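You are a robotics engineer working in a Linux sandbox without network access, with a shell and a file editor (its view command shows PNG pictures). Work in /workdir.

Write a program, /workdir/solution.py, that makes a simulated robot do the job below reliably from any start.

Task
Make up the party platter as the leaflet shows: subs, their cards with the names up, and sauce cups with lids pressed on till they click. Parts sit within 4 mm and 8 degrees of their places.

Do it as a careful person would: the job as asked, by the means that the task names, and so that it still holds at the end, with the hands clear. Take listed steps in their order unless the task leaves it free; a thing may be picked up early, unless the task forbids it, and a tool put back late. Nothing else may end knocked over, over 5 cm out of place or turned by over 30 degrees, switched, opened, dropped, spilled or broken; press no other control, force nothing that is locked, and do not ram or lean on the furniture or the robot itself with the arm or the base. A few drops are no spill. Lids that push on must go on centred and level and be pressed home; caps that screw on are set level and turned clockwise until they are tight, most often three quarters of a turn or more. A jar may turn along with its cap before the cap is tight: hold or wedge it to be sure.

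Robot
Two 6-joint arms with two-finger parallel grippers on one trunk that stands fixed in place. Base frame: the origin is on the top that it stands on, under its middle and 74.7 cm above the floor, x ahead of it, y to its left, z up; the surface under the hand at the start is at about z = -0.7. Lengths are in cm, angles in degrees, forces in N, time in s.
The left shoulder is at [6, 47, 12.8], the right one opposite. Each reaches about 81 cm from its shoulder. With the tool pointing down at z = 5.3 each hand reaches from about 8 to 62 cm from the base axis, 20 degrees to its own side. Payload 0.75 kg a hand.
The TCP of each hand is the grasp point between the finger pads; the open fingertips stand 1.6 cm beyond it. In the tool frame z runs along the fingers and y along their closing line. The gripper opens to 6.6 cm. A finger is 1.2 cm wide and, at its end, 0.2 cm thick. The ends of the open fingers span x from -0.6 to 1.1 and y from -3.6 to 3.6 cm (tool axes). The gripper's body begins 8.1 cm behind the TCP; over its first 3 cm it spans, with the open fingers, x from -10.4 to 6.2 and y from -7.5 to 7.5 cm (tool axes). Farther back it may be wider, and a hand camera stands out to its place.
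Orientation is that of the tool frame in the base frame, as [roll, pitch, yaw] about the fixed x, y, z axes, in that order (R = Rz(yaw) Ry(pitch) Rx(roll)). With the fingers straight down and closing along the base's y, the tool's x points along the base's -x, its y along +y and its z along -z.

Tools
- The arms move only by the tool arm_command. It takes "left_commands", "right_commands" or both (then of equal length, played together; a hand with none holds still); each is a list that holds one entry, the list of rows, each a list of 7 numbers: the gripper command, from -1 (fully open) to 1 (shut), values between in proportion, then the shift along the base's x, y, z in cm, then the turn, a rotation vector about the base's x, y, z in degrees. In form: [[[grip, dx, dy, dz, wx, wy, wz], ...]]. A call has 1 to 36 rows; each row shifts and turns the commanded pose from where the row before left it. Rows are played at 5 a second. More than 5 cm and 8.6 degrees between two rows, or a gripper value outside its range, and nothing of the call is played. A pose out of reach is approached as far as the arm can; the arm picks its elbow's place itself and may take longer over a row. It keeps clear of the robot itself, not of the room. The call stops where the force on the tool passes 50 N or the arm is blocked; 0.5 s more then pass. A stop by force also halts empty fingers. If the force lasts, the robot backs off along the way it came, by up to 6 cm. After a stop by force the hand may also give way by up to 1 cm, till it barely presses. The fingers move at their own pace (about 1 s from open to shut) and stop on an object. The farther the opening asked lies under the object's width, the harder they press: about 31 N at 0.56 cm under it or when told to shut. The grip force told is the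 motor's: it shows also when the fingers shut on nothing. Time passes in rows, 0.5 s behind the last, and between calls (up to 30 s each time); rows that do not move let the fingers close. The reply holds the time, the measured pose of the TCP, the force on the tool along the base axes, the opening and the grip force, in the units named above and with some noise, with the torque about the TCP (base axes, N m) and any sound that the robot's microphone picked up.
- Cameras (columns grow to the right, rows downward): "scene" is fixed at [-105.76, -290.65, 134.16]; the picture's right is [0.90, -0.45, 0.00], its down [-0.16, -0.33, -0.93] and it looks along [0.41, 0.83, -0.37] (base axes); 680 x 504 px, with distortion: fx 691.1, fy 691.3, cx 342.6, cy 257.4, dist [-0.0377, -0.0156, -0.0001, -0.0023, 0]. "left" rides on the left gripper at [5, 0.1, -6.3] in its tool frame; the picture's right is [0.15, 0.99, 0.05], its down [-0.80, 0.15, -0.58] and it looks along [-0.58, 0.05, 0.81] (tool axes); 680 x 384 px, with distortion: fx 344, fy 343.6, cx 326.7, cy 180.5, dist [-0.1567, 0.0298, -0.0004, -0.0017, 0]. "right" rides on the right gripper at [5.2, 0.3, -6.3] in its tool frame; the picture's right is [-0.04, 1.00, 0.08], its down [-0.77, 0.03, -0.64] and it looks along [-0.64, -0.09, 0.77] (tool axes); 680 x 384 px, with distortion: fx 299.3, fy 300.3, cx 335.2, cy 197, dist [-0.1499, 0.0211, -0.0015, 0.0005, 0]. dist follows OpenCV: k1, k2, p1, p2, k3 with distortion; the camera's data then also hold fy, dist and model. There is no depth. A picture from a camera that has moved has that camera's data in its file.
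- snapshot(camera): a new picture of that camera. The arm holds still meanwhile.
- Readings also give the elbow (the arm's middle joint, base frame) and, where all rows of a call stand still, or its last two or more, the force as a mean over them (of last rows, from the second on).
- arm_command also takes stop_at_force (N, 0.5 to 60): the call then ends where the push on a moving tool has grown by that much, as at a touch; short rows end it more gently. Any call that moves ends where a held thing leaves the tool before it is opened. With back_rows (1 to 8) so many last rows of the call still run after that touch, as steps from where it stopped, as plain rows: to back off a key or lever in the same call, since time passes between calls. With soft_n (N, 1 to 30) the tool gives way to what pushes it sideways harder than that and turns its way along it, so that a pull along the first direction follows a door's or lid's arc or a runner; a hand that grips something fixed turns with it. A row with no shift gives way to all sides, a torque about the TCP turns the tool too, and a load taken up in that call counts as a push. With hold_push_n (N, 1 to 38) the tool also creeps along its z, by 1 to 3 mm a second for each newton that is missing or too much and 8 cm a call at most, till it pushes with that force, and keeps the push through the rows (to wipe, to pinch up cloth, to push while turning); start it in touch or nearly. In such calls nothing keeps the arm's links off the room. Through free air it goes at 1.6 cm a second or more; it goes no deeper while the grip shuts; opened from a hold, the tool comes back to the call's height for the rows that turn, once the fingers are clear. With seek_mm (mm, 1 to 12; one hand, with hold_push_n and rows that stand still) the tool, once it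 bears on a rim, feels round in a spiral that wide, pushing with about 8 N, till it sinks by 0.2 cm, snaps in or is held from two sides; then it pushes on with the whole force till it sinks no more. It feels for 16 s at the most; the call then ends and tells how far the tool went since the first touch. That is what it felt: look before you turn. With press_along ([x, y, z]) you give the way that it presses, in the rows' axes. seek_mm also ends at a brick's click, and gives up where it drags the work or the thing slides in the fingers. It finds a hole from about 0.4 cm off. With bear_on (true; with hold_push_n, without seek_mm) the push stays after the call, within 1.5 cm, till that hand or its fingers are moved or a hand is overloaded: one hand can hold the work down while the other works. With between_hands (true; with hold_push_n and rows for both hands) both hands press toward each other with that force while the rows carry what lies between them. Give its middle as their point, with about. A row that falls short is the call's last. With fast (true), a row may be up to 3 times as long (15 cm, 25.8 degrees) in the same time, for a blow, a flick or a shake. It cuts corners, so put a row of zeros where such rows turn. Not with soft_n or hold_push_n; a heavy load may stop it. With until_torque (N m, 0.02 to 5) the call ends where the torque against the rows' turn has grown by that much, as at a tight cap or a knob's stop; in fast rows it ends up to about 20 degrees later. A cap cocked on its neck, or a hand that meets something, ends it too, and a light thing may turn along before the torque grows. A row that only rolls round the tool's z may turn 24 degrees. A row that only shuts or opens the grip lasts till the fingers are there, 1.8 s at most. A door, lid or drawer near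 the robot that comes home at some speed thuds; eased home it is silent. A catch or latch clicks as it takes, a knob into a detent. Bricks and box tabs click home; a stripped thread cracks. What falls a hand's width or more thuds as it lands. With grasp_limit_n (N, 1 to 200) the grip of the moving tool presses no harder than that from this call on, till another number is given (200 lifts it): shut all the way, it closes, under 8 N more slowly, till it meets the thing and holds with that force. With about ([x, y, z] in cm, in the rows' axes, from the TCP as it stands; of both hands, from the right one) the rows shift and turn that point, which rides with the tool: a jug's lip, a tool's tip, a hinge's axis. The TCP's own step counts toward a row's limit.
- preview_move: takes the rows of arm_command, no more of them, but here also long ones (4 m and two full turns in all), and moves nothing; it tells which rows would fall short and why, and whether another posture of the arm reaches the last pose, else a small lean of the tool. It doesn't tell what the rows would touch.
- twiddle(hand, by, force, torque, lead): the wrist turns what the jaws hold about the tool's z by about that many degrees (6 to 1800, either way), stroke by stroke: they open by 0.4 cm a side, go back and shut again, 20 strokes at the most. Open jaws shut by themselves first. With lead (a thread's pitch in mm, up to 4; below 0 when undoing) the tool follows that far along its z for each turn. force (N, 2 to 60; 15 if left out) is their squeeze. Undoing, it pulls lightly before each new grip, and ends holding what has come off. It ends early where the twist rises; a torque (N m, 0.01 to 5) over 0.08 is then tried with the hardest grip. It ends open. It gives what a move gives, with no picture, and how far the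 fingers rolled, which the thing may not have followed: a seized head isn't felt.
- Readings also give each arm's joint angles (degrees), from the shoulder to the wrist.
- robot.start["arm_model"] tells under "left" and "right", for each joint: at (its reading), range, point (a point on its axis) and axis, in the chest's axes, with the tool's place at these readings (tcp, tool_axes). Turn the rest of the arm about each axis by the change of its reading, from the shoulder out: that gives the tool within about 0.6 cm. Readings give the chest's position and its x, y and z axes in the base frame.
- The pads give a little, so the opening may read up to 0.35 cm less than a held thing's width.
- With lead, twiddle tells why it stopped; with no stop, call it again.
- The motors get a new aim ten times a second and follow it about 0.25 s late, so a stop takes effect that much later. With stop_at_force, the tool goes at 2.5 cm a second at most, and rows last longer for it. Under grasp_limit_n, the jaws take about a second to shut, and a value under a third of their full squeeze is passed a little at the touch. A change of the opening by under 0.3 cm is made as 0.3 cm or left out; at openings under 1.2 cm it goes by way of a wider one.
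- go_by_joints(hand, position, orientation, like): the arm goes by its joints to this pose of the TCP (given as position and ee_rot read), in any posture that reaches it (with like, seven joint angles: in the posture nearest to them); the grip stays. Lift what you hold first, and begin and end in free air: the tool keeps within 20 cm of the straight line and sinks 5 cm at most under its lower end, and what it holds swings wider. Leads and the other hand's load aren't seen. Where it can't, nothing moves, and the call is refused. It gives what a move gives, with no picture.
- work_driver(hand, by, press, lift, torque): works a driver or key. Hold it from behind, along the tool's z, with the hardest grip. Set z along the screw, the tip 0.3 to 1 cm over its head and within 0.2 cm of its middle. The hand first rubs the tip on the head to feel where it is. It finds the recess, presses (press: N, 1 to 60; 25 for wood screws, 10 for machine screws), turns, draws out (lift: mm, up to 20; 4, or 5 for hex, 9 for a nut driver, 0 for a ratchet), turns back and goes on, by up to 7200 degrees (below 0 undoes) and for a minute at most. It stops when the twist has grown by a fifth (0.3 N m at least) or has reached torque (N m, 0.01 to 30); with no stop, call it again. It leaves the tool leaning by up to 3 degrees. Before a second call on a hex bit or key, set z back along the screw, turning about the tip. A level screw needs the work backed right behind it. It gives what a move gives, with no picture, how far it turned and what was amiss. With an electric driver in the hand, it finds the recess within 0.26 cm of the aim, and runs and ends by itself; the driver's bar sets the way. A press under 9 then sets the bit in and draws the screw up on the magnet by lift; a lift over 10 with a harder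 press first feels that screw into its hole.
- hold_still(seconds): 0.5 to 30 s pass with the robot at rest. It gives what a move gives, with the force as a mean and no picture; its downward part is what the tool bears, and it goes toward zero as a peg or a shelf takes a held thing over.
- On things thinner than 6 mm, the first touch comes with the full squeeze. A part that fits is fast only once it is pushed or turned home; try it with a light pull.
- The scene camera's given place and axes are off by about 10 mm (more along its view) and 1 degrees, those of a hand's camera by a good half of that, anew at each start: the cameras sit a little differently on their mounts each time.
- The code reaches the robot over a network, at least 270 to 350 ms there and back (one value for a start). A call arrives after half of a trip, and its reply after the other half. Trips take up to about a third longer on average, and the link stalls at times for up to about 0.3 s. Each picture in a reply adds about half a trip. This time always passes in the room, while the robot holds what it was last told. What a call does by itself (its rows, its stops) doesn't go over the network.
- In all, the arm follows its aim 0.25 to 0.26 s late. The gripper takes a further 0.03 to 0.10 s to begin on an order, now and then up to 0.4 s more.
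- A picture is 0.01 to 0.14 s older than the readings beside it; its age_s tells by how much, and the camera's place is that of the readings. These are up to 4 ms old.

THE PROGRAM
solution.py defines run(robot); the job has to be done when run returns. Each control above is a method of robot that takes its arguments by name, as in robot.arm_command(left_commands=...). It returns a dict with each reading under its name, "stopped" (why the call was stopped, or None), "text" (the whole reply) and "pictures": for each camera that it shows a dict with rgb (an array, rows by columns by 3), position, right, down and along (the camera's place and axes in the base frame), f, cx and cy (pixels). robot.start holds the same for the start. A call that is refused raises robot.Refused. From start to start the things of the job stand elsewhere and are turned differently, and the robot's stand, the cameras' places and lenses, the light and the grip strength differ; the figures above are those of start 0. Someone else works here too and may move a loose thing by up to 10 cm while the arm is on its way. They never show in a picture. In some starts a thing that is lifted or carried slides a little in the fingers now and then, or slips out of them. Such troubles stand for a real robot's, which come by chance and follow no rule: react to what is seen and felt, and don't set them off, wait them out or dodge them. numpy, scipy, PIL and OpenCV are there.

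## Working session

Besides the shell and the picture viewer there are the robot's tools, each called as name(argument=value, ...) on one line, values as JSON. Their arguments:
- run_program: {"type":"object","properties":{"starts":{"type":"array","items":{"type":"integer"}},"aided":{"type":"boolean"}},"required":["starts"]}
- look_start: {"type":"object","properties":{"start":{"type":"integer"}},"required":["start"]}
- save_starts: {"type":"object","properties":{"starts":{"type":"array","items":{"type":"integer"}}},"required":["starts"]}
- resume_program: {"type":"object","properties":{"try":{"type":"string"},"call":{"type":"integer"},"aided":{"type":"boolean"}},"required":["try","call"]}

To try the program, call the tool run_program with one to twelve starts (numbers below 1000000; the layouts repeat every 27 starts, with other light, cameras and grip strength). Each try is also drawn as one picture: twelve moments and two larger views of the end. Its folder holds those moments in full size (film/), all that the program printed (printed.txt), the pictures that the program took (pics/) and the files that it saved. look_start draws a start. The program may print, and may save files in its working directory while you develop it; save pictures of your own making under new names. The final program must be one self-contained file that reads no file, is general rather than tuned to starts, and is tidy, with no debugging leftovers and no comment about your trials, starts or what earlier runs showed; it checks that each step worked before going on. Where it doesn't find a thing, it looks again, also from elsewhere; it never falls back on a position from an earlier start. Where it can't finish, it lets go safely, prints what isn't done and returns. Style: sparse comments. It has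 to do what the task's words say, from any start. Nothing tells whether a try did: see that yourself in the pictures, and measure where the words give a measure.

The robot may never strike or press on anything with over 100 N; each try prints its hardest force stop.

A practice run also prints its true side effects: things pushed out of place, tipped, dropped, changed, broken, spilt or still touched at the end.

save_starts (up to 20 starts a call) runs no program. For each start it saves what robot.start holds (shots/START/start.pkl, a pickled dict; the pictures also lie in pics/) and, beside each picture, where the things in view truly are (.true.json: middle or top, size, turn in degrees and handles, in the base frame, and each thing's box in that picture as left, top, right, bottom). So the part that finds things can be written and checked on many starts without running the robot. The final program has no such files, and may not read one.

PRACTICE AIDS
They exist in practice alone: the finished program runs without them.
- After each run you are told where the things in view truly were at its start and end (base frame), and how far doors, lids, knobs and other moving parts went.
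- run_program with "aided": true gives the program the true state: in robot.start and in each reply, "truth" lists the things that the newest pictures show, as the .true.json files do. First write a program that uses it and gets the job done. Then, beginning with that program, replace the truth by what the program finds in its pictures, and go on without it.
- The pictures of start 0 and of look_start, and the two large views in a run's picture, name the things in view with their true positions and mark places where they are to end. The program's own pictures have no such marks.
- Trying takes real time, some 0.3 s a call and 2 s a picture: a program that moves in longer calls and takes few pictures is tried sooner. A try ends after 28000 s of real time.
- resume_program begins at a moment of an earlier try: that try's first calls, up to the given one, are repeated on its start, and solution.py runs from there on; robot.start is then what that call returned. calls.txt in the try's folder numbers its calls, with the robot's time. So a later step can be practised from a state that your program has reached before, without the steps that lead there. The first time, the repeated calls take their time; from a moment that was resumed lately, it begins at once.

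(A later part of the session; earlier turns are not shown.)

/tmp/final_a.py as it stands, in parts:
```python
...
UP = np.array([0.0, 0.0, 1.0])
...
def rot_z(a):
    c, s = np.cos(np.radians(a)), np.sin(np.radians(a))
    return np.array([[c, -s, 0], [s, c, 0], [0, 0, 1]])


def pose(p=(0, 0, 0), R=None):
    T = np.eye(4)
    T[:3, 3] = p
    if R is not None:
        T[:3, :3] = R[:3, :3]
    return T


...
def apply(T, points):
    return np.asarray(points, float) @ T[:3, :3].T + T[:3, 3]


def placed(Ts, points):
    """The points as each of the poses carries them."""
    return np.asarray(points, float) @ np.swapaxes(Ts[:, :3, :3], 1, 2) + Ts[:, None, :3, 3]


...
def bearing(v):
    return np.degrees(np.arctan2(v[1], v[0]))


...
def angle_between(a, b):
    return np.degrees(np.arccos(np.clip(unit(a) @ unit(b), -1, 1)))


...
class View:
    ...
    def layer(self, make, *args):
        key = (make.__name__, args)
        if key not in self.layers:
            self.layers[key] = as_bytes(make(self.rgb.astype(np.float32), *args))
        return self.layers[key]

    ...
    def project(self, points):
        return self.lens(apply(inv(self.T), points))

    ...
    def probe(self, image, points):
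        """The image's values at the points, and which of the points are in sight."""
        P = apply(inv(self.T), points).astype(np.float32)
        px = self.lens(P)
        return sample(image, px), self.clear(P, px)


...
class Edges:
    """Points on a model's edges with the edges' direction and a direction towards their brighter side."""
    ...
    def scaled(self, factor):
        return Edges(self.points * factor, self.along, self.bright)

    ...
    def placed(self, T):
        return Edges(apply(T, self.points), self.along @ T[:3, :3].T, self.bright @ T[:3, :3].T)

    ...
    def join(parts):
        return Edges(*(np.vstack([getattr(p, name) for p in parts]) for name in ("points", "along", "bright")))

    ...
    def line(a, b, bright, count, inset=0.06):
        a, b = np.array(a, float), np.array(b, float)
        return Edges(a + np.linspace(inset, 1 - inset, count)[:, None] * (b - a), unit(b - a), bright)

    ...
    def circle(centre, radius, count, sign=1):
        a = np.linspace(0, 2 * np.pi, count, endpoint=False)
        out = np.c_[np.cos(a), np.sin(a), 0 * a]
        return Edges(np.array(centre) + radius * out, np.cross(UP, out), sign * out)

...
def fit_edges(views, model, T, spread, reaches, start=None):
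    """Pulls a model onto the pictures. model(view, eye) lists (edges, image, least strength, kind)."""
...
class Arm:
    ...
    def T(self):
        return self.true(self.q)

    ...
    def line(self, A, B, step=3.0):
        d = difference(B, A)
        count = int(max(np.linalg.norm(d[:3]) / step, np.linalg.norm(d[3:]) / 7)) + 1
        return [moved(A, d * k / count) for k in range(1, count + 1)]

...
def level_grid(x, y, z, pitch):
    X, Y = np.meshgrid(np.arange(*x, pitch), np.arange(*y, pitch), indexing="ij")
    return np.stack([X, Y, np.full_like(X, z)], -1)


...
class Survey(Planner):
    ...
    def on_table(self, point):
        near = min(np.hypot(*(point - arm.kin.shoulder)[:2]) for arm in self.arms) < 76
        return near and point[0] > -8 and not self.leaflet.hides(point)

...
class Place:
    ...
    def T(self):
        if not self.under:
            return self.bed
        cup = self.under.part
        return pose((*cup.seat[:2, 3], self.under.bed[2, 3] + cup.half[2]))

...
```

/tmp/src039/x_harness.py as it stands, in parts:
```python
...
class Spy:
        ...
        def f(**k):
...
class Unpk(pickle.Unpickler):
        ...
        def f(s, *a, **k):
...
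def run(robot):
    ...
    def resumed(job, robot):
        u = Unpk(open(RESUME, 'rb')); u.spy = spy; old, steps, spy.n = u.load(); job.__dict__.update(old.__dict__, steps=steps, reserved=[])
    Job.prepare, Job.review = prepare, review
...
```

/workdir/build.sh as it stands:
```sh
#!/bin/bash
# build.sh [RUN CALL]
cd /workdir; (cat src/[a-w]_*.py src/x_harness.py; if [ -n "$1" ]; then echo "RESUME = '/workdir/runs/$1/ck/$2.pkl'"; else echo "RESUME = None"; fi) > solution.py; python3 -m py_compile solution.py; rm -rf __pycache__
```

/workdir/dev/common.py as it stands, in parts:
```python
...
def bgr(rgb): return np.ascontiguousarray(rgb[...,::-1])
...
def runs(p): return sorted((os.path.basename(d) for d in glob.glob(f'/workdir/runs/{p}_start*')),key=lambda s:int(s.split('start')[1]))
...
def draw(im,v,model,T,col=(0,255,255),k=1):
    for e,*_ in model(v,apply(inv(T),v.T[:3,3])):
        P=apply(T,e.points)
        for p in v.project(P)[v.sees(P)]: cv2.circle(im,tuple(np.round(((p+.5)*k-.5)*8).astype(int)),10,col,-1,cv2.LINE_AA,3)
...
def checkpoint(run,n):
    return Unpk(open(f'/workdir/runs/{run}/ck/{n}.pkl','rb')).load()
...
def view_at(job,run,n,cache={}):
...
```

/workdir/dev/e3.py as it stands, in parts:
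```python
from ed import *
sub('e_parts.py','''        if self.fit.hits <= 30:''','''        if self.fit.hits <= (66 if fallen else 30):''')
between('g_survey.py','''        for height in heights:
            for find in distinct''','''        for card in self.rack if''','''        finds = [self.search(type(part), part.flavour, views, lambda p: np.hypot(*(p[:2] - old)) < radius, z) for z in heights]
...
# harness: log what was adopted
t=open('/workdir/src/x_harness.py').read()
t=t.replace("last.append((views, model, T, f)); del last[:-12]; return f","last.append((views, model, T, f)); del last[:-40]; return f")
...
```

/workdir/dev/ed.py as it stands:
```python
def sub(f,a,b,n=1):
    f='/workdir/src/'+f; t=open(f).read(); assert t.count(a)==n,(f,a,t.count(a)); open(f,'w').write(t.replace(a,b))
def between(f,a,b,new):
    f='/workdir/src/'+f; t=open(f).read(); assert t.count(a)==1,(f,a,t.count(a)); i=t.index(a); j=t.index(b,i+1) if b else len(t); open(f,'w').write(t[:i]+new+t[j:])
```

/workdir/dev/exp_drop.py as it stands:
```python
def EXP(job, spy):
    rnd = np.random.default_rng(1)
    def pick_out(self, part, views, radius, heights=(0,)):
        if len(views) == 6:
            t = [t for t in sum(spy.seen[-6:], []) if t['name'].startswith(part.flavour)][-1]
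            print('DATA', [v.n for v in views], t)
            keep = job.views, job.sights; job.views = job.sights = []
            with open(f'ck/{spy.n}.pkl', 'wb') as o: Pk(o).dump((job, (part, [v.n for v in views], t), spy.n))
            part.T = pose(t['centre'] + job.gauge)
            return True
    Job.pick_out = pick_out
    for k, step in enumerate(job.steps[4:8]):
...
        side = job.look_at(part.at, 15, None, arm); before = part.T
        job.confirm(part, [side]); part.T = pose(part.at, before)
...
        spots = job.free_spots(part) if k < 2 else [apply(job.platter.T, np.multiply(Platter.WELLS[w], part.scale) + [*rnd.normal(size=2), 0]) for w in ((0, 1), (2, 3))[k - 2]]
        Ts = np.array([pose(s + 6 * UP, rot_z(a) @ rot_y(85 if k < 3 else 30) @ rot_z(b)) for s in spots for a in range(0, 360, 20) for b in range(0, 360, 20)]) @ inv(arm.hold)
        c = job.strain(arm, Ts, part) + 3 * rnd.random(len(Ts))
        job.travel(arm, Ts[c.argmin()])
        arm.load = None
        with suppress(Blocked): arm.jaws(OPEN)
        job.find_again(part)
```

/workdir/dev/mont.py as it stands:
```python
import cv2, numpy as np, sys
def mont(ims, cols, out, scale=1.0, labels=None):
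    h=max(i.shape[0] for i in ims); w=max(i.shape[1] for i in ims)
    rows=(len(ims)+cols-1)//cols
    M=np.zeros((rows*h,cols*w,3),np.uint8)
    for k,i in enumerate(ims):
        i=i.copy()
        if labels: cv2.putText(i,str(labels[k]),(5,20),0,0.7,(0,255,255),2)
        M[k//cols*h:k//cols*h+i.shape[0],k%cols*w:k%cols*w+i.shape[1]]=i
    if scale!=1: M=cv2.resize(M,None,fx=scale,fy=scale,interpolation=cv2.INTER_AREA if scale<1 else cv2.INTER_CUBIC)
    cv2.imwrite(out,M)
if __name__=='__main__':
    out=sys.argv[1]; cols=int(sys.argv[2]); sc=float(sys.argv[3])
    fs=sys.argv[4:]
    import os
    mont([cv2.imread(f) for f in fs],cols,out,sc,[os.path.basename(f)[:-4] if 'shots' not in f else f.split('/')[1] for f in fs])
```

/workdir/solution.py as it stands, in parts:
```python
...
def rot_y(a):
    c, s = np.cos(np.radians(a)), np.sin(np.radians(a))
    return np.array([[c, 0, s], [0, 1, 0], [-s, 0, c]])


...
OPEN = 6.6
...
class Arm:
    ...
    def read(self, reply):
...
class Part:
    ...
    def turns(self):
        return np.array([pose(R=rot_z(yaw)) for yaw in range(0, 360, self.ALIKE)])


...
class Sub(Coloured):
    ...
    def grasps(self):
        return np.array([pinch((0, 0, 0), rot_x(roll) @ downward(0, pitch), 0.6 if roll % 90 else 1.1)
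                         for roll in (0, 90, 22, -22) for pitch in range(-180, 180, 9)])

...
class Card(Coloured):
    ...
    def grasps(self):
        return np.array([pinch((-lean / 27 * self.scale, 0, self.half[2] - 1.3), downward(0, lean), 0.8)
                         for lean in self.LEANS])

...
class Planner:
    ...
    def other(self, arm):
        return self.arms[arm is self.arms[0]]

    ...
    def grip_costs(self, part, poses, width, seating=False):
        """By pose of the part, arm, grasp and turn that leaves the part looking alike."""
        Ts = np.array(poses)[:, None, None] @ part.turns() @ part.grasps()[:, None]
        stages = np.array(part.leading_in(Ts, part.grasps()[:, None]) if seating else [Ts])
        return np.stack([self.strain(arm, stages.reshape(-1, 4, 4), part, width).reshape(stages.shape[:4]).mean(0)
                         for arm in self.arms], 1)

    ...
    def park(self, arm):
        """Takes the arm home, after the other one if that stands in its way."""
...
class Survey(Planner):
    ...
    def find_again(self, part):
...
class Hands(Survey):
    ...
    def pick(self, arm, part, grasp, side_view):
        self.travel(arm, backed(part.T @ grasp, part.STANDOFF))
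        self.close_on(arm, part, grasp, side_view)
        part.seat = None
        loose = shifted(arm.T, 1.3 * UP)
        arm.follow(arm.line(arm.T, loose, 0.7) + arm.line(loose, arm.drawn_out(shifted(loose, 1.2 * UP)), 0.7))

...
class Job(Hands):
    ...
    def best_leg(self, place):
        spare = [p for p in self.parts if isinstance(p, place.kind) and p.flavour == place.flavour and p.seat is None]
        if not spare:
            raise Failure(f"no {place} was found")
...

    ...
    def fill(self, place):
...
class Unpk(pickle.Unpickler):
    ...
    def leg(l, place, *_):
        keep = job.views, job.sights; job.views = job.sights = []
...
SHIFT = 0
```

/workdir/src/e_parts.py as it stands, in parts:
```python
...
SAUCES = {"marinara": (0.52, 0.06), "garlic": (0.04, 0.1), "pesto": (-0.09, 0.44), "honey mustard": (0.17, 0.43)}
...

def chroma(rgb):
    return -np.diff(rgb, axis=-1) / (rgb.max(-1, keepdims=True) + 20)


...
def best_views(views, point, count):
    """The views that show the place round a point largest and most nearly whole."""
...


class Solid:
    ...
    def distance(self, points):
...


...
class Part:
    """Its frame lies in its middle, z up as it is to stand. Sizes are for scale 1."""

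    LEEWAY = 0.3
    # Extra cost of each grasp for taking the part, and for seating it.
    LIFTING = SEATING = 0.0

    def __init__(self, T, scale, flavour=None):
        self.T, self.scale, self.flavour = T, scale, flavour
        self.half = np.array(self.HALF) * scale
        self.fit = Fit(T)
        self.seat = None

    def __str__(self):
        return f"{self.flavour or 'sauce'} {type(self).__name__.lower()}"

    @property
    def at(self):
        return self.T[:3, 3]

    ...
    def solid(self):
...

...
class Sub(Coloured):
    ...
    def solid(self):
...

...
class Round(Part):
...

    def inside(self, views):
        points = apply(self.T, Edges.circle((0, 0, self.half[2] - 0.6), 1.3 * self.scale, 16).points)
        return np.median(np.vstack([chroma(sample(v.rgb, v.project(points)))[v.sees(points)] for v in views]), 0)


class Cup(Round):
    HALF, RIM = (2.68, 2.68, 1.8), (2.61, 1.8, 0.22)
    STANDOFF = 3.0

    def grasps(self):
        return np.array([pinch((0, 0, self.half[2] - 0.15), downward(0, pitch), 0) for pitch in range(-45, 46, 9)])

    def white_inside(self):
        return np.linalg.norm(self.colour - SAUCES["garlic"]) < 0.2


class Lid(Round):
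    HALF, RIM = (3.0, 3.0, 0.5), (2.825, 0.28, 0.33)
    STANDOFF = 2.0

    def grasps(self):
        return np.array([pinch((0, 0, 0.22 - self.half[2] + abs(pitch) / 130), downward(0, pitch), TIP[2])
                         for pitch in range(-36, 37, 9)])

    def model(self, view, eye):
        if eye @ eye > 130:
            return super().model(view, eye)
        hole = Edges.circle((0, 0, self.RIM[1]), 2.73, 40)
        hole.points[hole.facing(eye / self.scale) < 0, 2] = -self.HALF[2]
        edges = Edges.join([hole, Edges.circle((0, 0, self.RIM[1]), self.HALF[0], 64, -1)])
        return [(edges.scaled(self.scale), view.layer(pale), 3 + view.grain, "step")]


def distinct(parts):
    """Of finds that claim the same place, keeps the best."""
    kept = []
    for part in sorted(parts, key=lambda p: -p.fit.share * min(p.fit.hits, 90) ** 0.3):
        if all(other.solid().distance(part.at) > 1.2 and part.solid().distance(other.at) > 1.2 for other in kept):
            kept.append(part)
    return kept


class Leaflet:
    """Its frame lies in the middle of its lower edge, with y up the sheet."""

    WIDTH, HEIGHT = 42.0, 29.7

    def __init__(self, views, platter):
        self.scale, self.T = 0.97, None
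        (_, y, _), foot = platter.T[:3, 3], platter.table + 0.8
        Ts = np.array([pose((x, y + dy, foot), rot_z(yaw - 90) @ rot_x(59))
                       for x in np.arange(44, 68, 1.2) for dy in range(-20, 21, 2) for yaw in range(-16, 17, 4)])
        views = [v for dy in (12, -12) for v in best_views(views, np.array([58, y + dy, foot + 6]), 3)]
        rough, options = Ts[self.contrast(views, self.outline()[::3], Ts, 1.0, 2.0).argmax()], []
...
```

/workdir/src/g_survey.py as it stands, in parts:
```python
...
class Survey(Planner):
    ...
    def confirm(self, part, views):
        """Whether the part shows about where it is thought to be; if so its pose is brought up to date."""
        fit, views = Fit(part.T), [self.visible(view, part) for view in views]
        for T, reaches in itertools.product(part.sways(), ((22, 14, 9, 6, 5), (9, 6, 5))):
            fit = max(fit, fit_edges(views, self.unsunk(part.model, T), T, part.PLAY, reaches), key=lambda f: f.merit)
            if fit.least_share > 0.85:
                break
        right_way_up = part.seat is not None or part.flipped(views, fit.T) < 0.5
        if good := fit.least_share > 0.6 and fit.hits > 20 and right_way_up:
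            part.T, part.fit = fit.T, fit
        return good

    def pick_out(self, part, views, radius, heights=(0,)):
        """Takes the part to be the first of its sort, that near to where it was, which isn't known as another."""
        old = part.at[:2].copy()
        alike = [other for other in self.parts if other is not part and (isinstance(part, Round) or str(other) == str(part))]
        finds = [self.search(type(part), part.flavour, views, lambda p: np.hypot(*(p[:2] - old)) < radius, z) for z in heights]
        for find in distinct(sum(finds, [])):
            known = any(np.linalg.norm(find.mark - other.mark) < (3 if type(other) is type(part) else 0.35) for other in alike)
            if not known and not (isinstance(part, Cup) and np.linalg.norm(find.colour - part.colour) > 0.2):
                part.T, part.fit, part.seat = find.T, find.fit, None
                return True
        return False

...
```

View /tmp/m.png

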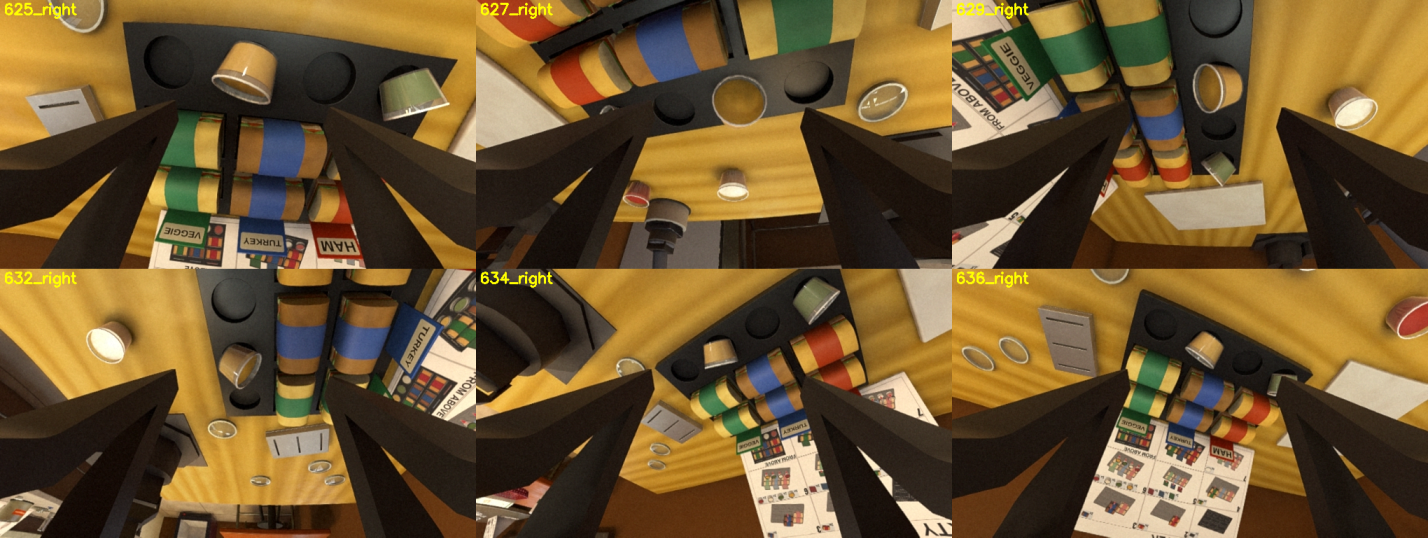

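```bash
cd /workdir; python3 - <<'E'
s=open('dev/exp_drop.py').read()
s=s.replace("place = step[0]; leg = job.best_leg(place); arm, part = leg.arm, leg.part",
"place = step[0]; leg = job.best_leg(place); part = leg.part; k = (k + SHIFT) % 4\n        c = job.grip_costs(part, [part.T], OPEN)[0] + np.where(abs(np.arange(-45, 46, 9)) > 30, 0, 5)[:, None]\n        a, g, t = np.unravel_index(c.argmin(), c.shape); arm = job.arms[a]; leg.grasp = part.turns()[t] @ part.grasps()[g]")
s=s.replace("rot_y(58)","rot_y(85 if k < 3 else 30)").replace("if k < 2 else","if k < 2 else").replace("job.pick(arm","job.park(job.other(arm)); job.pick(arm")
open('dev/exp_drop.py','w').write(s)
E
./build.sh 040_start122 418; cat dev/exp_drop.py >> solution.py; echo "SHIFT = 0" >> solution.py; tail -32 solution.py | cut -c1-160
```

```text
        print(open('out.txt').read().split('\n')[-3][:70], file=real)
        if spy.last: final(spy, spy.job)
    except Exception as e:
        traceback.print_exc(file=sys.stdout); print('FAILED', repr(e), file=real)
RESUME = '/workdir/runs/040_start122/ck/418.pkl'

def EXP(job, spy):
    rnd = np.random.default_rng(1)
    def pick_out(self, part, views, radius, heights=(0,)):
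        if len(views) == 6:
            t = [t for t in sum(spy.seen[-6:], []) if t['name'].startswith(part.flavour)][-1]
            print('DATA', [v.n for v in views], t)
            keep = job.views, job.sights; job.views = job.sights = []
            with open(f'ck/{spy.n}.pkl', 'wb') as o: Pk(o).dump((job, (part, [v.n for v in views], t), spy.n))
            part.T = pose(t['centre'] + job.gauge)
            return True
    Job.pick_out = pick_out
    for k, step in enumerate(job.steps[4:8]):
        place = step[0]; leg = job.best_leg(place); part = leg.part; k = (k + SHIFT) % 4
        c = job.grip_costs(part, [part.T], OPEN)[0] + np.where(abs(np.arange(-45, 46, 9)) > 30, 0, 5)[:, None]
        a, g, t = np.unravel_index(c.argmin(), c.shape); arm = job.arms[a]; leg.grasp = part.turns()[t] @ part.grasps()[g]
        side = job.look_at(part.at, 15, None, arm); before = part.T
        job.confirm(part, [side]); part.T = pose(part.at, before)
        job.park(job.other(arm)); job.pick(arm, part, leg.grasp, side)
        spots = job.free_spots(part) if k < 2 else [apply(job.platter.T, np.multiply(Platter.WELLS[w], part.scale) + [*rnd.normal(size=2), 0]) for w in ((0, 1),
        Ts = np.array([pose(s + 6 * UP, rot_z(a) @ rot_y(85 if k < 3 else 30) @ rot_z(b)) for s in spots for a in range(0, 360, 20) for b in range(0, 360, 20)])
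        c = job.strain(arm, Ts, part) + 3 * rnd.random(len(Ts))
        job.travel(arm, Ts[c.argmin()])
        arm.load = None
        with suppress(Blocked): arm.jaws(OPEN)
        job.find_again(part)
SHIFT = 0
```

resume_program(try="040_start122", call=418, aided=true)

```text
start 122: the program ran to its end; ended at 1153 s after 111 calls; force stops 0; side effects: none; picture: runs/043_start122/film.png
truly, at the start (base frame, cm): party platter middle [39.6, 10.5, 0.4], turned -97.0 degrees; ham sub middle [33.0, 39.5, 3.4], turned -95.0 degrees; ham sub middle [42.6, 47.5, 3.4], turned -96.0 degrees; ham card middle [39.8, -15.4, 4.0], turned -111.0 degrees; turkey sub middle [30.6, 53.4, 3.4], turned -54.0 degrees; turkey sub middle [53.2, 41.1, 3.4], turned 0.0 degrees; turkey card middle [44.3, -17.1, 4.0], turned -111.0 degrees; veggie sub middle [53.5, 31.9, 3.4], turned 81.0 degrees; veggie sub middle [20.1, 33.2, 2.1], turned -158.0 degrees; veggie card middle [48.8, -18.8, 4.0], turned 69.0 degrees; marinara sauce cup middle [1.6, -20.0, 1.3], turned 162.0 degrees; garlic sauce cup middle [25.3, -13.1, 1.3], turned -174.0 degrees; pesto sauce cup middle [14.0, -8.7, 1.3], turned 98.0 degrees; honey mustard sauce cup middle [32.0, -28.4, 1.3], turned 77.0 degrees; sauce lid middle [15.9, -35.3, 0.0], turned -99.0 degrees; sauce lid middle [22.0, -27.9, 0.0], turned 97.0 degrees
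truly, at the end (base frame, cm): party platter middle [39.6, 10.6, 0.4], turned -97.0 degrees; ham sub middle [39.5, 21.2, 2.5], turned -97.0 degrees; ham sub middle [47.1, 20.4, 2.5], turned 83.0 degrees; ham card middle [52.2, 19.8, 4.0], turned -97.0 degrees; turkey sub middle [38.3, 10.8, 2.5], turned -97.0 degrees; turkey sub middle [45.8, 9.8, 2.5], turned -97.0 degrees; turkey card middle [50.9, 9.3, 4.0], turned -97.0 degrees; veggie sub middle [37.0, 0.3, 2.5], turned 84.0 degrees; veggie sub middle [44.5, -0.6, 2.5], turned -97.0 degrees; veggie card middle [49.6, -1.3, 4.0], turned 83.0 degrees; marinara sauce cup middle [-2.4, 16.5, 2.0], turned 125.0 degrees; garlic sauce cup middle [7.7, 0.4, 2.0], turned 31.0 degrees; pesto sauce cup middle [31.0, 15.6, 1.8], turned 6.0 degrees; honey mustard sauce cup middle [29.2, 0.0, 1.8], turned 161.0 degrees; sauce lid middle [15.9, -35.3, 0.0], turned -99.0 degrees; sauce lid middle [46.3, -41.8, 0.0], turned 37.0 degrees
Not done: marinara cup, garlic cup, pesto cup, honey mustard cup, lid
```

```bash
cd /workdir; grep DATA runs/043_start122/out.txt | cut -c1-330; ./build.sh 040_start127 432; cat dev/exp_drop.py >> solution.py; echo "SHIFT = 2" >> solution.py
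```

```text
DATA [435, 437, 440, 442, 444, 446] {'name': 'marinara sauce cup', 'centre': [-2.4, 16.5, 2.0], 'size': [5.5, 5.5, 3.7], 'yaw': 125.0, 'tilt': 81, 'foot_top_z': [-1.8, 5.8]}
DATA [463, 465, 467, 469, 471, 473] {'name': 'garlic sauce cup', 'centre': [7.7, 0.4, 2.0], 'size': [5.5, 5.5, 3.7], 'yaw': 31.0, 'tilt': 81, 'foot_top_z': [-1.1, 5.0]}
DATA [490, 492, 494, 496, 498, 500] {'name': 'pesto sauce cup', 'centre': [31.0, 15.6, 1.8], 'size': [5.5, 5.5, 3.7], 'yaw': 6.0, 'tilt': 0, 'foot_top_z': [-0.1, 3.6]}
DATA [518, 520, 522, 524, 526, 528] {'name': 'honey mustard sauce cup', 'centre': [29.2, 0.0, 1.8], 'size': [5.5, 5.5, 3.7], 'yaw': 161.0, 'tilt': 0, 'foot_top_z': [-0.1, 3.6]}
```

resume_program(try="040_start127", call=432, aided=true)

```text
start 127: the program ran to its end; ended at 1144 s after 108 calls; force stops 0; side effects: none; picture: runs/044_start127/film.png
truly, at the start (base frame, cm): party platter middle [41.1, 6.1, 0.6], turned -93.0 degrees; ham sub middle [18.7, 22.5, 2.1], turned -45.0 degrees; ham sub middle [42.3, 52.5, 2.1], turned 174.0 degrees; ham card middle [49.1, -20.0, 3.7], turned -84.0 degrees; turkey sub middle [37.5, 39.9, 3.2], turned 172.0 degrees; turkey sub middle [20.4, 41.6, 2.1], turned -124.0 degrees; turkey card middle [44.8, -20.5, 3.7], turned -84.0 degrees; veggie sub middle [49.1, 32.5, 3.2], turned -57.0 degrees; veggie sub middle [31.7, 28.8, 3.2], turned -162.0 degrees; veggie card middle [40.6, -21.0, 3.7], turned 96.0 degrees; marinara sauce cup middle [24.1, -16.2, 1.4], turned 153.0 degrees; garlic sauce cup middle [26.7, -35.5, 1.4], turned 83.0 degrees; pesto sauce cup middle [3.9, -29.6, 1.4], turned 37.0 degrees; honey mustard sauce cup middle [55.7, -28.8, 1.4], turned 102.0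 degrees; sauce lid middle [16.1, 4.1, 0.2], turned 56.0 degrees; sauce lid middle [33.0, -13.3, 0.2], turned -158.0 degrees
truly, at the end (base frame, cm): party platter middle [41.0, 6.0, 0.6], turned -94.0 degrees; ham sub middle [47.1, 14.9, 2.5], turned -94.0 degrees; ham sub middle [40.5, 15.4, 2.5], turned 87.0 degrees; ham card middle [51.6, 14.6, 3.7], turned -94.0 degrees; turkey sub middle [46.4, 5.6, 2.5], turned -94.0 degrees; turkey sub middle [39.8, 6.1, 2.5], turned 87.0 degrees; turkey card middle [51.3, 5.3, 3.7], turned -94.0 degrees; veggie sub middle [39.4, -3.1, 2.5], turned -93.0 degrees; veggie sub middle [45.9, -3.6, 2.5], turned -94.0 degrees; veggie card middle [50.1, -3.8, 3.7], turned -94.0 degrees; garlic sauce cup middle [32.6, -3.9, 2.7], turned 39.0 degrees; pesto sauce cup middle [11.5, 2.9, 1.4], turned 6.0 degrees; honey mustard sauce cup middle [7.7, -1.0, 2.0], turned -75.0 degrees; sauce lid middle [16.5, 4.2, 0.2], turned 54.0 degrees; sauce lid middle [33.0, -13.3, 0.2], turned -158.0 degrees; sauce lid middle [38.3, -31.1, 0.2], turned 78.0 degrees
Not done: marinara cup, garlic cup, pesto cup, honey mustard cup, lid
```

```bash
cd /workdir; grep DATA runs/044_start127/out.txt | cut -c1-330; cat > dev/tip.py <<'E'
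from common import *
def cases():
    for run in runs('04[2-4]'):
        for l in open(f'/workdir/runs/{run}/out.txt'):
            if l.startswith('DATA'):
                n=int(l.split(']')[0].split()[-1]); job,(part,ns,t),_=checkpoint(run,n)
                yield run,job,part,[view_at(job,run,k) for k in ns],t,t['centre']+job.gauge
def crop(v,c,part=None,T=None,k=3,r=40):
    im=cv2.resize(bgr(v.rgb),None,fx=k,fy=k,interpolation=cv2.INTER_CUBIC)
    if part is not None: draw(im,v,part.model,part.T if T is None else T,k=k)
    p=v.project(c); r=4.2*v.f[0]/np.linalg.norm(v.T[:3,3]-c)*1.15
    return cv2.resize(cv2.getRectSubPix(im,(int(2*r*k),)*2,tuple(map(float,np.clip(p,0,v.size-1)*k))),(200,200),interpolation=cv2.INTER_AREA)
if __name__=='__main__':
    cv2.imwrite('/tmp/m.png',np.vstack([np.hstack([crop(v,c) for v in vs]) for run,job,part,vs,t,c in cases() if t['tilt']>5]))
E
cd dev; python3 tip.py
```

```text
DATA [450, 452, 454, 456, 458, 460] {'name': 'marinara sauce cup', 'centre': [32.9, 10.1, 2.4], 'size': [4.8, 4.8, 3.2], 'yaw': -131.0, 'tilt': 77, 'foot_top_z': [-1.2, 6.1]}
DATA [476, 478, 481, 483, 485, 487] {'name': 'garlic sauce cup', 'centre': [32.6, -3.9, 2.7], 'size': [4.8, 4.8, 3.2], 'yaw': 39.0, 'tilt': 55, 'foot_top_z': [-0.6, 6.0]}
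DATA [502, 504, 506, 508, 510, 512] {'name': 'pesto sauce cup', 'centre': [11.5, 2.9, 1.4], 'size': [4.8, 4.8, 3.2], 'yaw': 6.0, 'tilt': 180, 'foot_top_z': [-0.2, 3.0]}
DATA [528, 530, 533, 535, 537, 539] {'name': 'honey mustard sauce cup', 'centre': [7.7, -1.0, 2.0], 'size': [4.8, 4.8, 3.2], 'yaw': -75.0, 'tilt': 81, 'foot_top_z': [-1.2, 5.2]}
```

View /tmp/m.png

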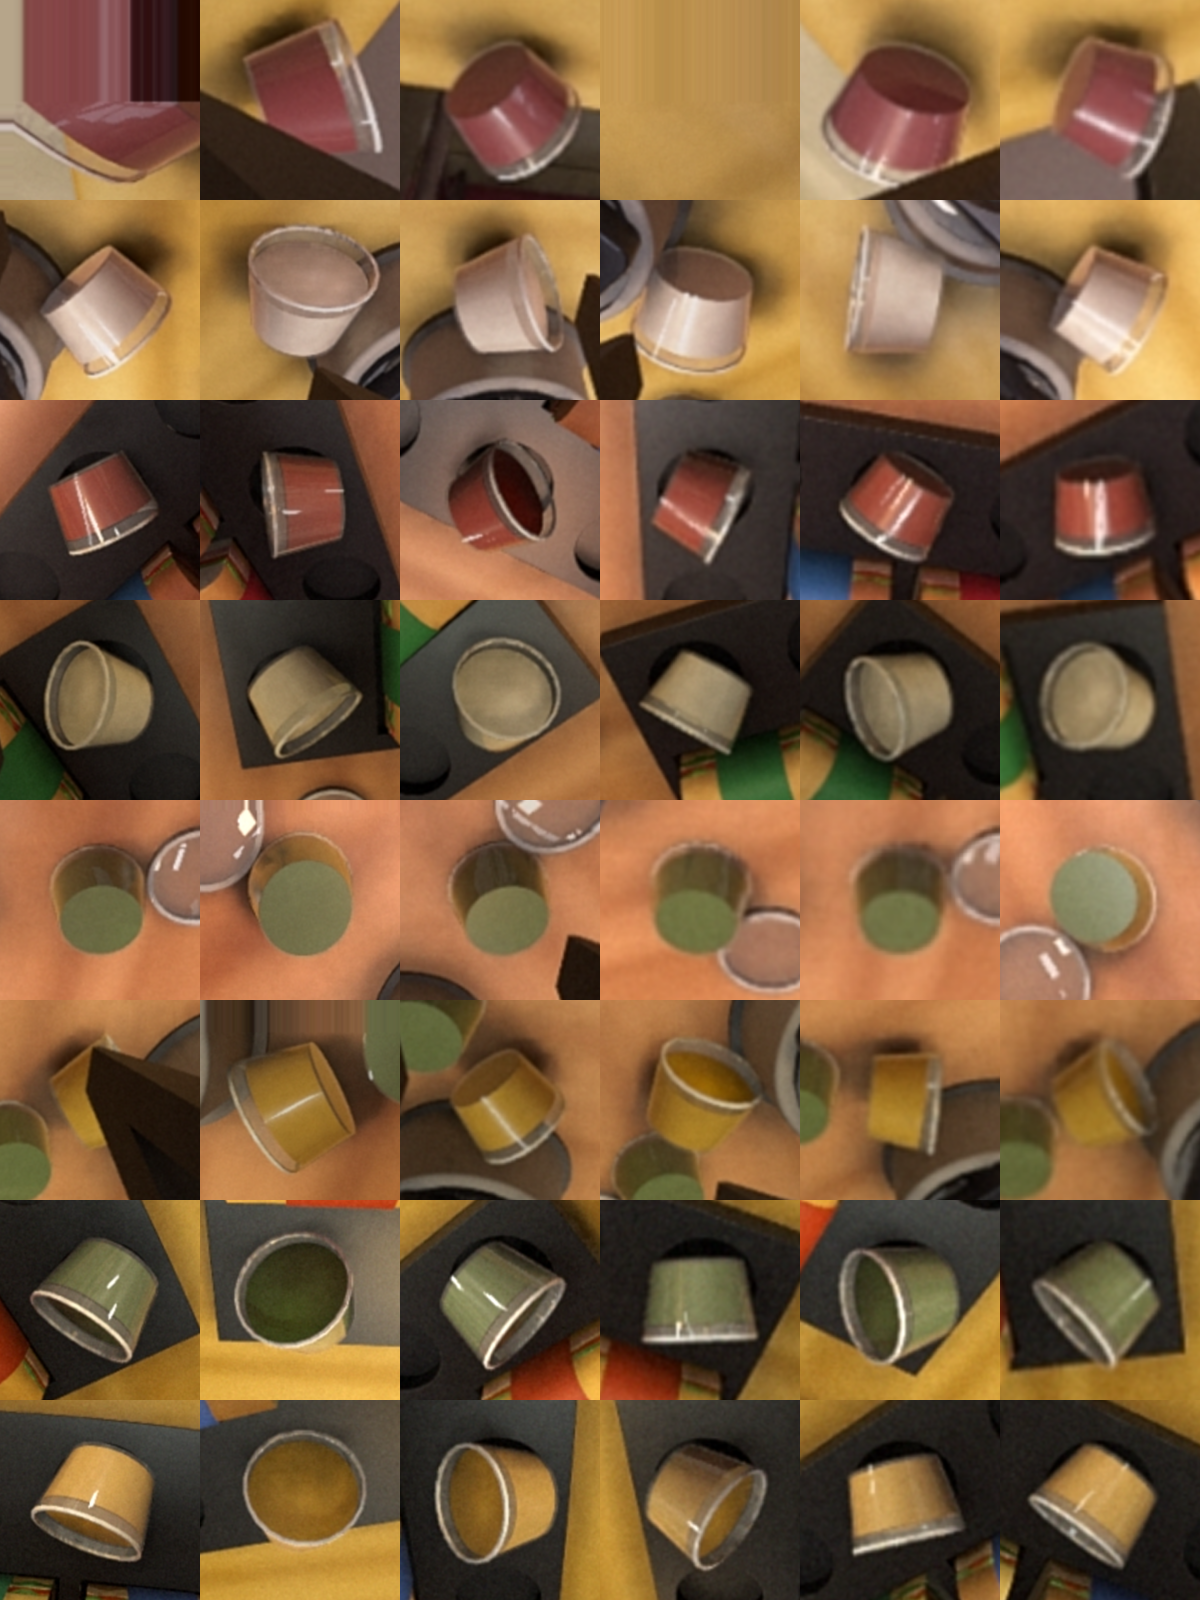

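```bash
cd /workdir; rm -rf /tmp/src041; cp -r src /tmp/src041; cd dev; python3 - <<'E'
from ed import *
sub('e_parts.py','''def chroma(rgb):''','''def contours(rgb):
    slope = np.sqrt(np.sum(np.square(np.gradient(cv2.GaussianBlur(np.sqrt(rgb), (0, 0), 1), axis=(0, 1))), (0, 3)))
    return 255 * slope / (slope + 0.35)


def broad_contours(rgb):
    lines = contours(rgb)
    return 128 + 3 * (cv2.GaussianBlur(lines, (0, 0), 2) - cv2.GaussianBlur(lines, (0, 0), 9))


def chroma(rgb):''')
sub('e_parts.py','''    HALF, RIM = (2.68, 2.68, 1.8), (2.61, 1.8, 0.22)
    STANDOFF = 3.0
''','''    HALF, RIM = (2.68, 2.68, 1.8), (2.61, 1.8, 0.22)
    STANDOFF = 3.0
    # Its foot, the top of its sauce and its rim.
    HOOPS = [Edges.circle((0, 0, z), radius, 36) for z, radius in ((-1.8, 2.1), (1.1, 2.5), (1.8, 2.61))]

    @property
    def tipped(self):
        return self.T[2, 2] < 0.75
''')
sub('e_parts.py','''        return np.linalg.norm(self.colour - SAUCES["garlic"]) < 0.2
''','''        return np.linalg.norm(self.colour - SAUCES["garlic"]) < 0.2

    def model(self, view, eye):
        if not self.tipped:
            return super().model(view, eye)
        eye, (foot, sauce, rim) = eye / self.scale, self.HOOPS
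        near = np.sum(np.cross(foot.along, sauce.points - foot.points) * (eye - foot.points), 1) > 0
        sides = [Edges.line(foot.points[k], sauce.points[k], foot.bright[k], 8) for k in np.flatnonzero(near != np.roll(near, 1))]
        body = Edges.join([foot[near | (eye[2] < -self.HALF[2])], sauce[near], *sides])
        return [(body.scaled(self.scale), view.layer(contours), 12, "line"),
                (rim[near].scaled(self.scale), view.layer(pale), 3 + view.grain, "line")]

    @classmethod
    def search(cls, views, scale, table, within, flavour, fallen):
        found = super().search(views, scale, table, within, flavour, fallen)
        for T in cls.tipped_guesses(views, scale, table + 1.0, within) if fallen else ():
            cup, near = cls(T, scale, flavour), best_views(views, T[:3, 3], 5)
            cup.fit = fit_edges(near, cup.model, T, (0.6, 0.6, 0.6, 12, 12, 0.01), (7, 5, 4, 4))
            cup.T = cup.fit.T
            if cup.fit.share > 0.0 and cup.fit.hits > 70:
                cup.colour = cup.inside(near, 1.8)
                found.append(cup)
        return found

    @classmethod
    def tipped_guesses(cls, views, scale, lowest, within):
        """Poses, up to 2 cm higher, in which the hoops' upper halves run where the views agree on a contour."""
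        pitch, pad, levels = 0.3, 12, 7
        grid, volume, guesses = level_grid((-12, 74), (-80, 80), lowest, pitch), [], []
        for k in range(-pad, levels + pad):
            tones, seen = map(np.array, zip(*(v.probe(v.layer(broad_contours), grid + k * pitch * UP) for v in views)))
            volume.append((np.sum((tones - 128) * seen, 0) / (seen.sum(0) + 2)).astype(np.int16))
        volume, grid = np.array(volume), grid[pad:-pad, pad:-pad]
        allowed = np.array([[within(point) for point in row[::5]] for row in grid[::5]], np.uint8)
        allowed = cv2.resize(allowed, grid.shape[1::-1])
        for tilt, yaw in itertools.product((56, 80), range(0, 360, 12)):
            R = rot_z(yaw) @ rot_y(tilt)
            hoops = Edges.join(cls.HOOPS).scaled(scale / pitch).placed(pose(R=R))
            votes = sum(volume[z:z + levels, x:x + grid.shape[0], y:y + grid.shape[1]]
                        for x, y, z in np.round(hoops.points[hoops.bright[:, 2] > -0.1] + pad).astype(int)) * allowed
            z, x, y = np.unravel_index(votes.argmax(), votes.shape)
            guesses.append((votes.max(), pose(grid[x, y] + z * pitch * UP, R)))
        return [T for _, T in sorted(guesses, key=lambda guess: -guess[0])[:15]]
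''')
sub('e_parts.py','''    def inside(self, views):
        points = apply(self.T, Edges.circle((0, 0, self.half[2] - 0.6), 1.3 * self.scale, 16).points)''','''    def inside(self, views, depth=0.6):
        points = apply(self.T, Edges.circle((0, 0, self.half[2] - depth), 1.3 * self.scale, 16).points)''')
E
cat > tip2.py <<'E'
from tip import *
import time
rows=[]; N=int(sys.argv[1])
for run,job,part,vs,t,c in cases():
    if t['tilt']==0: continue
    t0=time.time(); old=part.at[:2]
    within=lambda p: job.on_table(p) and np.hypot(*(p[:2]-old))<28
    f=[x for x in Cup.search(vs[:N],part.scale,job.platter.table+1,within,part.flavour,True) if x.tipped]
    first=[round(float(np.linalg.norm(x.at-c)),1) for x in f[:6]]
    f=distinct(f)
    print(run,part,t['tilt'],round(time.time()-t0,1),first,[(round(float(np.linalg.norm(x.at-c)),2),x.fit.hits,round(x.fit.share,2),round(angle_between(x.T[:3,2],UP)),round(float(np.linalg.norm(x.colour-part.colour)),2)) for x in f[:4]],flush=True)
    if f: rows.append(np.hstack([crop(v,c,f[0]) for v in vs])); pickle.dump(f[0].T,open(f'/tmp/tip_{run}_{part.flavour}.pkl','wb'))
cv2.imwrite('/tmp/m.png',np.vstack(rows))
E
python3 tip2.py 4
```

```text
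043_start122 marinara cup 81 5.4 [40.2, 40.2, 39.6, 40.8, 30.4] [(30.37, 79, 0.45, 68, 0.54), (40.2, 92, 0.36, 73, 0.4)]
043_start122 garlic cup 81 5.6 [11.6, 11.4, 0.3, 11.3, 11.5, 11.3] [(0.27, 180, 0.62, 80, 0.16), (11.6, 99, 0.4, 71, 0.31)]
044_start127 marinara cup 77 6.4 [0.1, 0.1, 0.1, 0.6, 0.1, 0.4] [(0.13, 160, 0.61, 74, 0.2)]
044_start127 garlic cup 55 5.6 [0.1, 0.1, 14.1, 0.2, 0.1, 14.1] [(0.07, 176, 0.72, 54, 0.08), (14.13, 94, 0.62, 76, 0.37)]
044_start127 pesto cup 180 5.3 [11.0, 7.7, 8.3, 21.9, 7.8, 23.9] [(21.91, 114, 0.65, 81, 0.6), (10.98, 72, 0.36, 52, 0.4), (7.66, 85, 0.3, 55, 0.41)]
044_start127 honey mustard cup 81 5.0 [] []
042_start131 pesto cup 56 5.9 [0.1, 0.1, 0.1, 20.7, 0.7, 21.1] [(0.12, 155, 0.63, 54, 0.16), (21.14, 72, 0.42, 81, 0.34), (20.66, 71, 0.37, 84, 0.64)]
042_start131 honey mustard cup 56 5.7 [0.0, 0.1, 0.1, 0.2, 18.1, 18.3] [(0.03, 186, 0.97, 56, 0.07), (15.49, 89, 0.66, 54, 0.3), (18.25, 97, 0.37, 76, 0.4)]
```

```bash
cd /workdir/dev; cat > tip3.py <<'E'
from tip import *
data=[]
for run,job,part,vs,t,c in cases():
    if t['tilt'] in (0,180): continue
    near=best_views(vs,c,6); cup=Cup(pose(c,rot_y(80)),part.scale)
    f=max((fit_edges(near,cup.model,pose(c,rot_z(a)@rot_y(t['tilt'])),(0.2,0.2,0.2,8,8,0.01),(7,5,4,4)) for a in range(0,360,15)),key=lambda f:f.merit)
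    print(run,part,t['tilt'],f.hits,round(f.share,2),f.T[:3,3]-c,round(angle_between(f.T[:3,2],UP)),round(bearing(f.T[:3,2])))
    cup.T=f.T; data.append((cup,near,vs,c))
def score(p):
    Cup.HOOPS=[Edges.circle((0,0,z),r,36) for z,r in np.reshape(p,(3,2))]
    return [fit_edges(near,cup.model,cup.T,(0.6,0.6,0.6,12,12,0.01),(4,4)).share for cup,near,_,_ in data]
p=np.array([-1.8,2.1,1.1,2.5,1.8,2.61])
for it in range(2):
    for k in (3,2,1,0,5,4):
        s=[(np.mean(score(p+np.eye(6)[k]*d)),d) for d in np.arange(-0.15,0.16,0.03)]
        p[k]+=max(s)[1]; print(k,np.array(s)[:,0])
    print(p,np.array(score(p)))
cv2.imwrite('/tmp/m.png',np.vstack([np.hstack([crop(v,c,cup,fit_edges(near,cup.model,cup.T,(0.6,0.6,0.6,12,12,0.01),(4,4)).T) for v in vs]) for cup,near,vs,c in data[1:6]]))
E
python3 tip3.py
```

```text
043_start122 marinara cup 81 165 0.55 [ 0.   -0.26  0.08] 83 -150
043_start122 garlic cup 81 267 0.61 [ 0.08 -0.24  0.1 ] 80 -59
044_start127 marinara cup 77 245 0.55 [-0.08  0.06  0.08] 75 -25
044_start127 garlic cup 55 265 0.71 [-0.03  0.06  0.05] 54 -60
044_start127 honey mustard cup 81 225 0.57 [ 0.01 -0.14  0.05] 80 -136
042_start131 pesto cup 56 241 0.64 [-0.   -0.11  0.02] 54 24
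042_start131 honey mustard cup 56 237 0.65 [ 0.1  -0.05  0.04] 55 -19
3 [0.55 0.56 0.57 0.58 0.59 0.61 0.63 0.64 0.65 0.64 0.64]
2 [0.63 0.63 0.64 0.63 0.64 0.65 0.64 0.64 0.63 0.62 0.61]
1 [0.59 0.61 0.62 0.63 0.65 0.65 0.65 0.64 0.64 0.63 0.61]
0 [0.56 0.57 0.59 0.61 0.63 0.65 0.66 0.66 0.67 0.67 0.68]
5 [0.64 0.65 0.66 0.67 0.67 0.68 0.68 0.68 0.67 0.67 0.67]
4 [0.65 0.66 0.67 0.68 0.68 0.68 0.67 0.67 0.66 0.65 0.63]
[-1.65  2.13  1.1   2.59  1.77  2.64] [0.58 0.71 0.63 0.81 0.61 0.68 0.75]
3 [0.61 0.63 0.65 0.67 0.68 0.68 0.68 0.68 0.68 0.66 0.64]
2 [0.66 0.66 0.66 0.67 0.68 0.68 0.68 0.68 0.67 0.66 0.65]
1 [0.65 0.66 0.67 0.67 0.68 0.68 0.68 0.67 0.67 0.66 0.64]
0 [0.66 0.67 0.68 0.68 0.68 0.68 0.68 0.67 0.67 0.66 0.65]
5 [0.65 0.66 0.67 0.67 0.68 0.68 0.68 0.67 0.67 0.67 0.66]
4 [0.64 0.65 0.67 0.67 0.68 0.68 0.68 0.67 0.67 0.66 0.65]
[-1.65  2.13  1.1   2.62  1.77  2.64] [0.58 0.72 0.63 0.81 0.61 0.68 0.76]
```

```bash
cd /workdir/dev; python3 - <<'E'
from ed import *
sub('e_parts.py','((-1.8, 2.1), (1.1, 2.5), (1.8, 2.61))','((-1.65, 2.13), (1.1, 2.58), (1.78, 2.63))')
sub('e_parts.py','if cup.fit.share > 0.0 and cup.fit.hits > 70:','if cup.tipped and cup.fit.share > 0.5 and cup.fit.hits > 90:')
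sub('e_parts.py','''    LIFTING = SEATING = 0.0

    def __init__''','''    LIFTING = SEATING = 0.0
    tipped = False

    def __init__''')
sub('g_survey.py','if good := fit.least_share > 0.6 and','if good := fit.least_share > (0.45 if part.tipped else 0.6) and')
between('g_survey.py','        finds = [self.search(type(part)','                part.T, part.fit, part.seat = find.T','''
        def within(point):
            others = self.parts if isinstance(part, Cup) else ()
            return np.hypot(*(point[:2] - old)) < radius and all(p is part or p.solid().distance(point) > 0.8 for p in others)

        for find in distinct([find for z in heights for find in self.search(type(part), part.flavour, views, within, z)]):
            known = any(np.linalg.norm(find.mark - other.mark) < (3 if type(other) is type(part) else 0.35) for other in alike)
            unlike = isinstance(part, Cup) and np.linalg.norm(find.colour - part.colour) > (0.3 if find.tipped else 0.2)
            if not known and not unlike:
''')
sub('x_harness.py','steps=steps, reserved=[]','reserved=[]')
E
sed -n '/def pick_out/,/def find_again/p' ../src/g_survey.py
sed -i 's/np.hypot(\*(p\[:2\]-old))<28/np.hypot(*(p[:2]-old))<28 and all(o is part or o.solid().distance(p)>0.8 for o in job.parts)/' tip2.py; python3 tip2.py 4; python3 tip2.py 6
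```

```text
    def pick_out(self, part, views, radius, heights=(0,)):
        """Takes the part to be the first of its sort, that near to where it was, which isn't known as another."""
        old = part.at[:2].copy()
        alike = [other for other in self.parts if other is not part and (isinstance(part, Round) or str(other) == str(part))]

        def within(point):
            others = self.parts if isinstance(part, Cup) else ()
            return np.hypot(*(point[:2] - old)) < radius and all(p is part or p.solid().distance(point) > 0.8 for p in others)

        for find in distinct([find for z in heights for find in self.search(type(part), part.flavour, views, within, z)]):
            known = any(np.linalg.norm(find.mark - other.mark) < (3 if type(other) is type(part) else 0.35) for other in alike)
            unlike = isinstance(part, Cup) and np.linalg.norm(find.colour - part.colour) > (0.3 if find.tipped else 0.2)
            if not known and not unlike:
                part.T, part.fit, part.seat = find.T, find.fit, None
                return True
        return False

    def find_again(self, part):
043_start122 marinara cup 81 5.1 [] []
043_start122 garlic cup 81 5.1 [0.2, 0.2, 0.2] [(0.2, 225, 0.78, 82, 0.16)]
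044_start127 marinara cup 77 5.4 [0.2, 0.2, 0.2, 0.2] [(0.17, 173, 0.66, 76, 0.2)]
044_start127 garlic cup 55 5.5 [0.1, 0.1, 0.1, 0.1] [(0.09, 197, 0.82, 55, 0.08)]
044_start127 pesto cup 180 5.4 [] []
044_start127 honey mustard cup 81 5.1 [0.1, 0.2] [(0.15, 169, 0.65, 83, 0.15)]
042_start131 pesto cup 56 5.5 [0.2, 0.2, 0.2] [(0.2, 172, 0.7, 57, 0.16)]
042_start131 honey mustard cup 56 5.1 [0.0, 0.1, 0.1, 0.1, 0.1] [(0.03, 186, 0.97, 56, 0.07)]
043_start122 marinara cup 81 6.7 [0.3, 0.3, 0.3] [(0.34, 179, 0.6, 81, 0.11)]
043_start122 garlic cup 81 6.8 [0.2, 0.2, 0.2] [(0.21, 271, 0.72, 83, 0.15)]
044_start127 marinara cup 77 7.6 [0.2, 0.2, 0.2, 0.2, 0.2] [(0.23, 239, 0.65, 78, 0.21)]
044_start127 garlic cup 55 7.5 [0.1, 0.1, 0.1, 0.1] [(0.1, 250, 0.82, 55, 0.07)]
044_start127 pesto cup 180 7.4 [] []
044_start127 honey mustard cup 81 6.8 [0.2, 0.2] [(0.17, 225, 0.61, 82, 0.13)]
042_start131 pesto cup 56 7.6 [0.2, 0.2, 0.2, 0.2, 0.2] [(0.17, 230, 0.96, 56, 0.24)]
042_start131 honey mustard cup 56 7.3 [0.0, 0.1, 0.1, 0.1, 0.1] [(0.04, 225, 0.94, 57, 0.09)]
```

```bash
cd /workdir; cat > dev/exp_fill.py <<'E'

def EXP(job, spy):
    for k in ORDER:
        place = job.steps[4 + k][0]
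        try:
            job.find_again([p for p in job.parts if p.flavour == place.flavour][0]); job.fill(place)
        except Failure as e: print('FAILURE', e)
E
./build.sh 042_start131 577; cat dev/exp_fill.py >> solution.py; echo "ORDER = (3, 2, 0, 1)" >> solution.py
```

```text
(no output)
```

resume_program(try="042_start131", call=577, aided=true)

```text
start 131: the program ran to its end; ended at 1663 s after 136 calls; force stops 0; side effects: none; picture: runs/045_start131/film.png
truly, at the start (base frame, cm): party platter middle [38.4, -19.6, 0.6], turned -90.0 degrees; ham sub middle [31.9, 37.9, 2.3], turned 11.0 degrees; ham sub middle [14.9, 14.6, 2.3], turned -77.0 degrees; ham card middle [39.8, -45.4, 4.1], turned 101.0 degrees; turkey sub middle [49.0, 17.4, 3.0], turned -15.0 degrees; turkey sub middle [45.8, 26.9, 3.1], turned -25.0 degrees; turkey card middle [35.1, -46.3, 4.1], turned 101.0 degrees; veggie sub middle [40.8, 9.2, 3.5], turned -35.0 degrees; veggie sub middle [26.7, 17.2, 3.5], turned -80.0 degrees; veggie card middle [44.4, -44.5, 4.1], turned 101.0 degrees; marinara sauce cup middle [7.7, -25.7, 1.5], turned 12.0 degrees; garlic sauce cup middle [19.3, -55.8, 1.5], turned -46.0 degrees; pesto sauce cup middle [15.3, -7.5, 1.5], turned -99.0 degrees; honey mustard sauce cup middle [59.9, -49.6, 1.5], turned 148.0 degrees; sauce lid middle [30.9, -66.5, 0.3], turned -68.0 degrees; sauce lid middle [53.1, -67.0, 0.3], turned -33.0 degrees
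truly, at the end (base frame, cm): party platter middle [38.4, -19.6, 0.6], turned -90.0 degrees; ham sub middle [44.5, -9.3, 2.7], turned 90.0 degrees; ham sub middle [37.1, -9.2, 2.7], turned 89.0 degrees; ham card middle [49.5, -9.3, 4.1], turned 90.0 degrees; turkey sub middle [37.1, -19.5, 2.7], turned -90.0 degrees; turkey sub middle [44.5, -19.8, 2.7], turned -91.0 degrees; turkey card middle [49.5, -19.6, 4.1], turned -90.0 degrees; veggie sub middle [37.1, -29.9, 2.7], turned -90.0 degrees; veggie sub middle [44.6, -29.9, 2.7], turned -90.0 degrees; veggie card middle [49.4, -29.9, 4.1], turned -90.0 degrees; marinara sauce cup middle [29.4, -7.8, 2.0], turned -16.0 degrees; garlic sauce cup middle [29.3, -15.7, 2.0], turned -20.0 degrees; pesto sauce cup middle [29.4, -23.5, 2.0], turned -126.0 degrees; honey mustard sauce cup middle [29.4, -31.3, 2.0], turned 135.0 degrees; sauce lid middle [30.9, -66.5, 0.3], turned -68.0 degrees; sauce lid middle [53.1, -67.0, 0.3], turned -33.0 degrees
Not done: lid of the marinara cup, lid of the garlic cup, lid of the p
```

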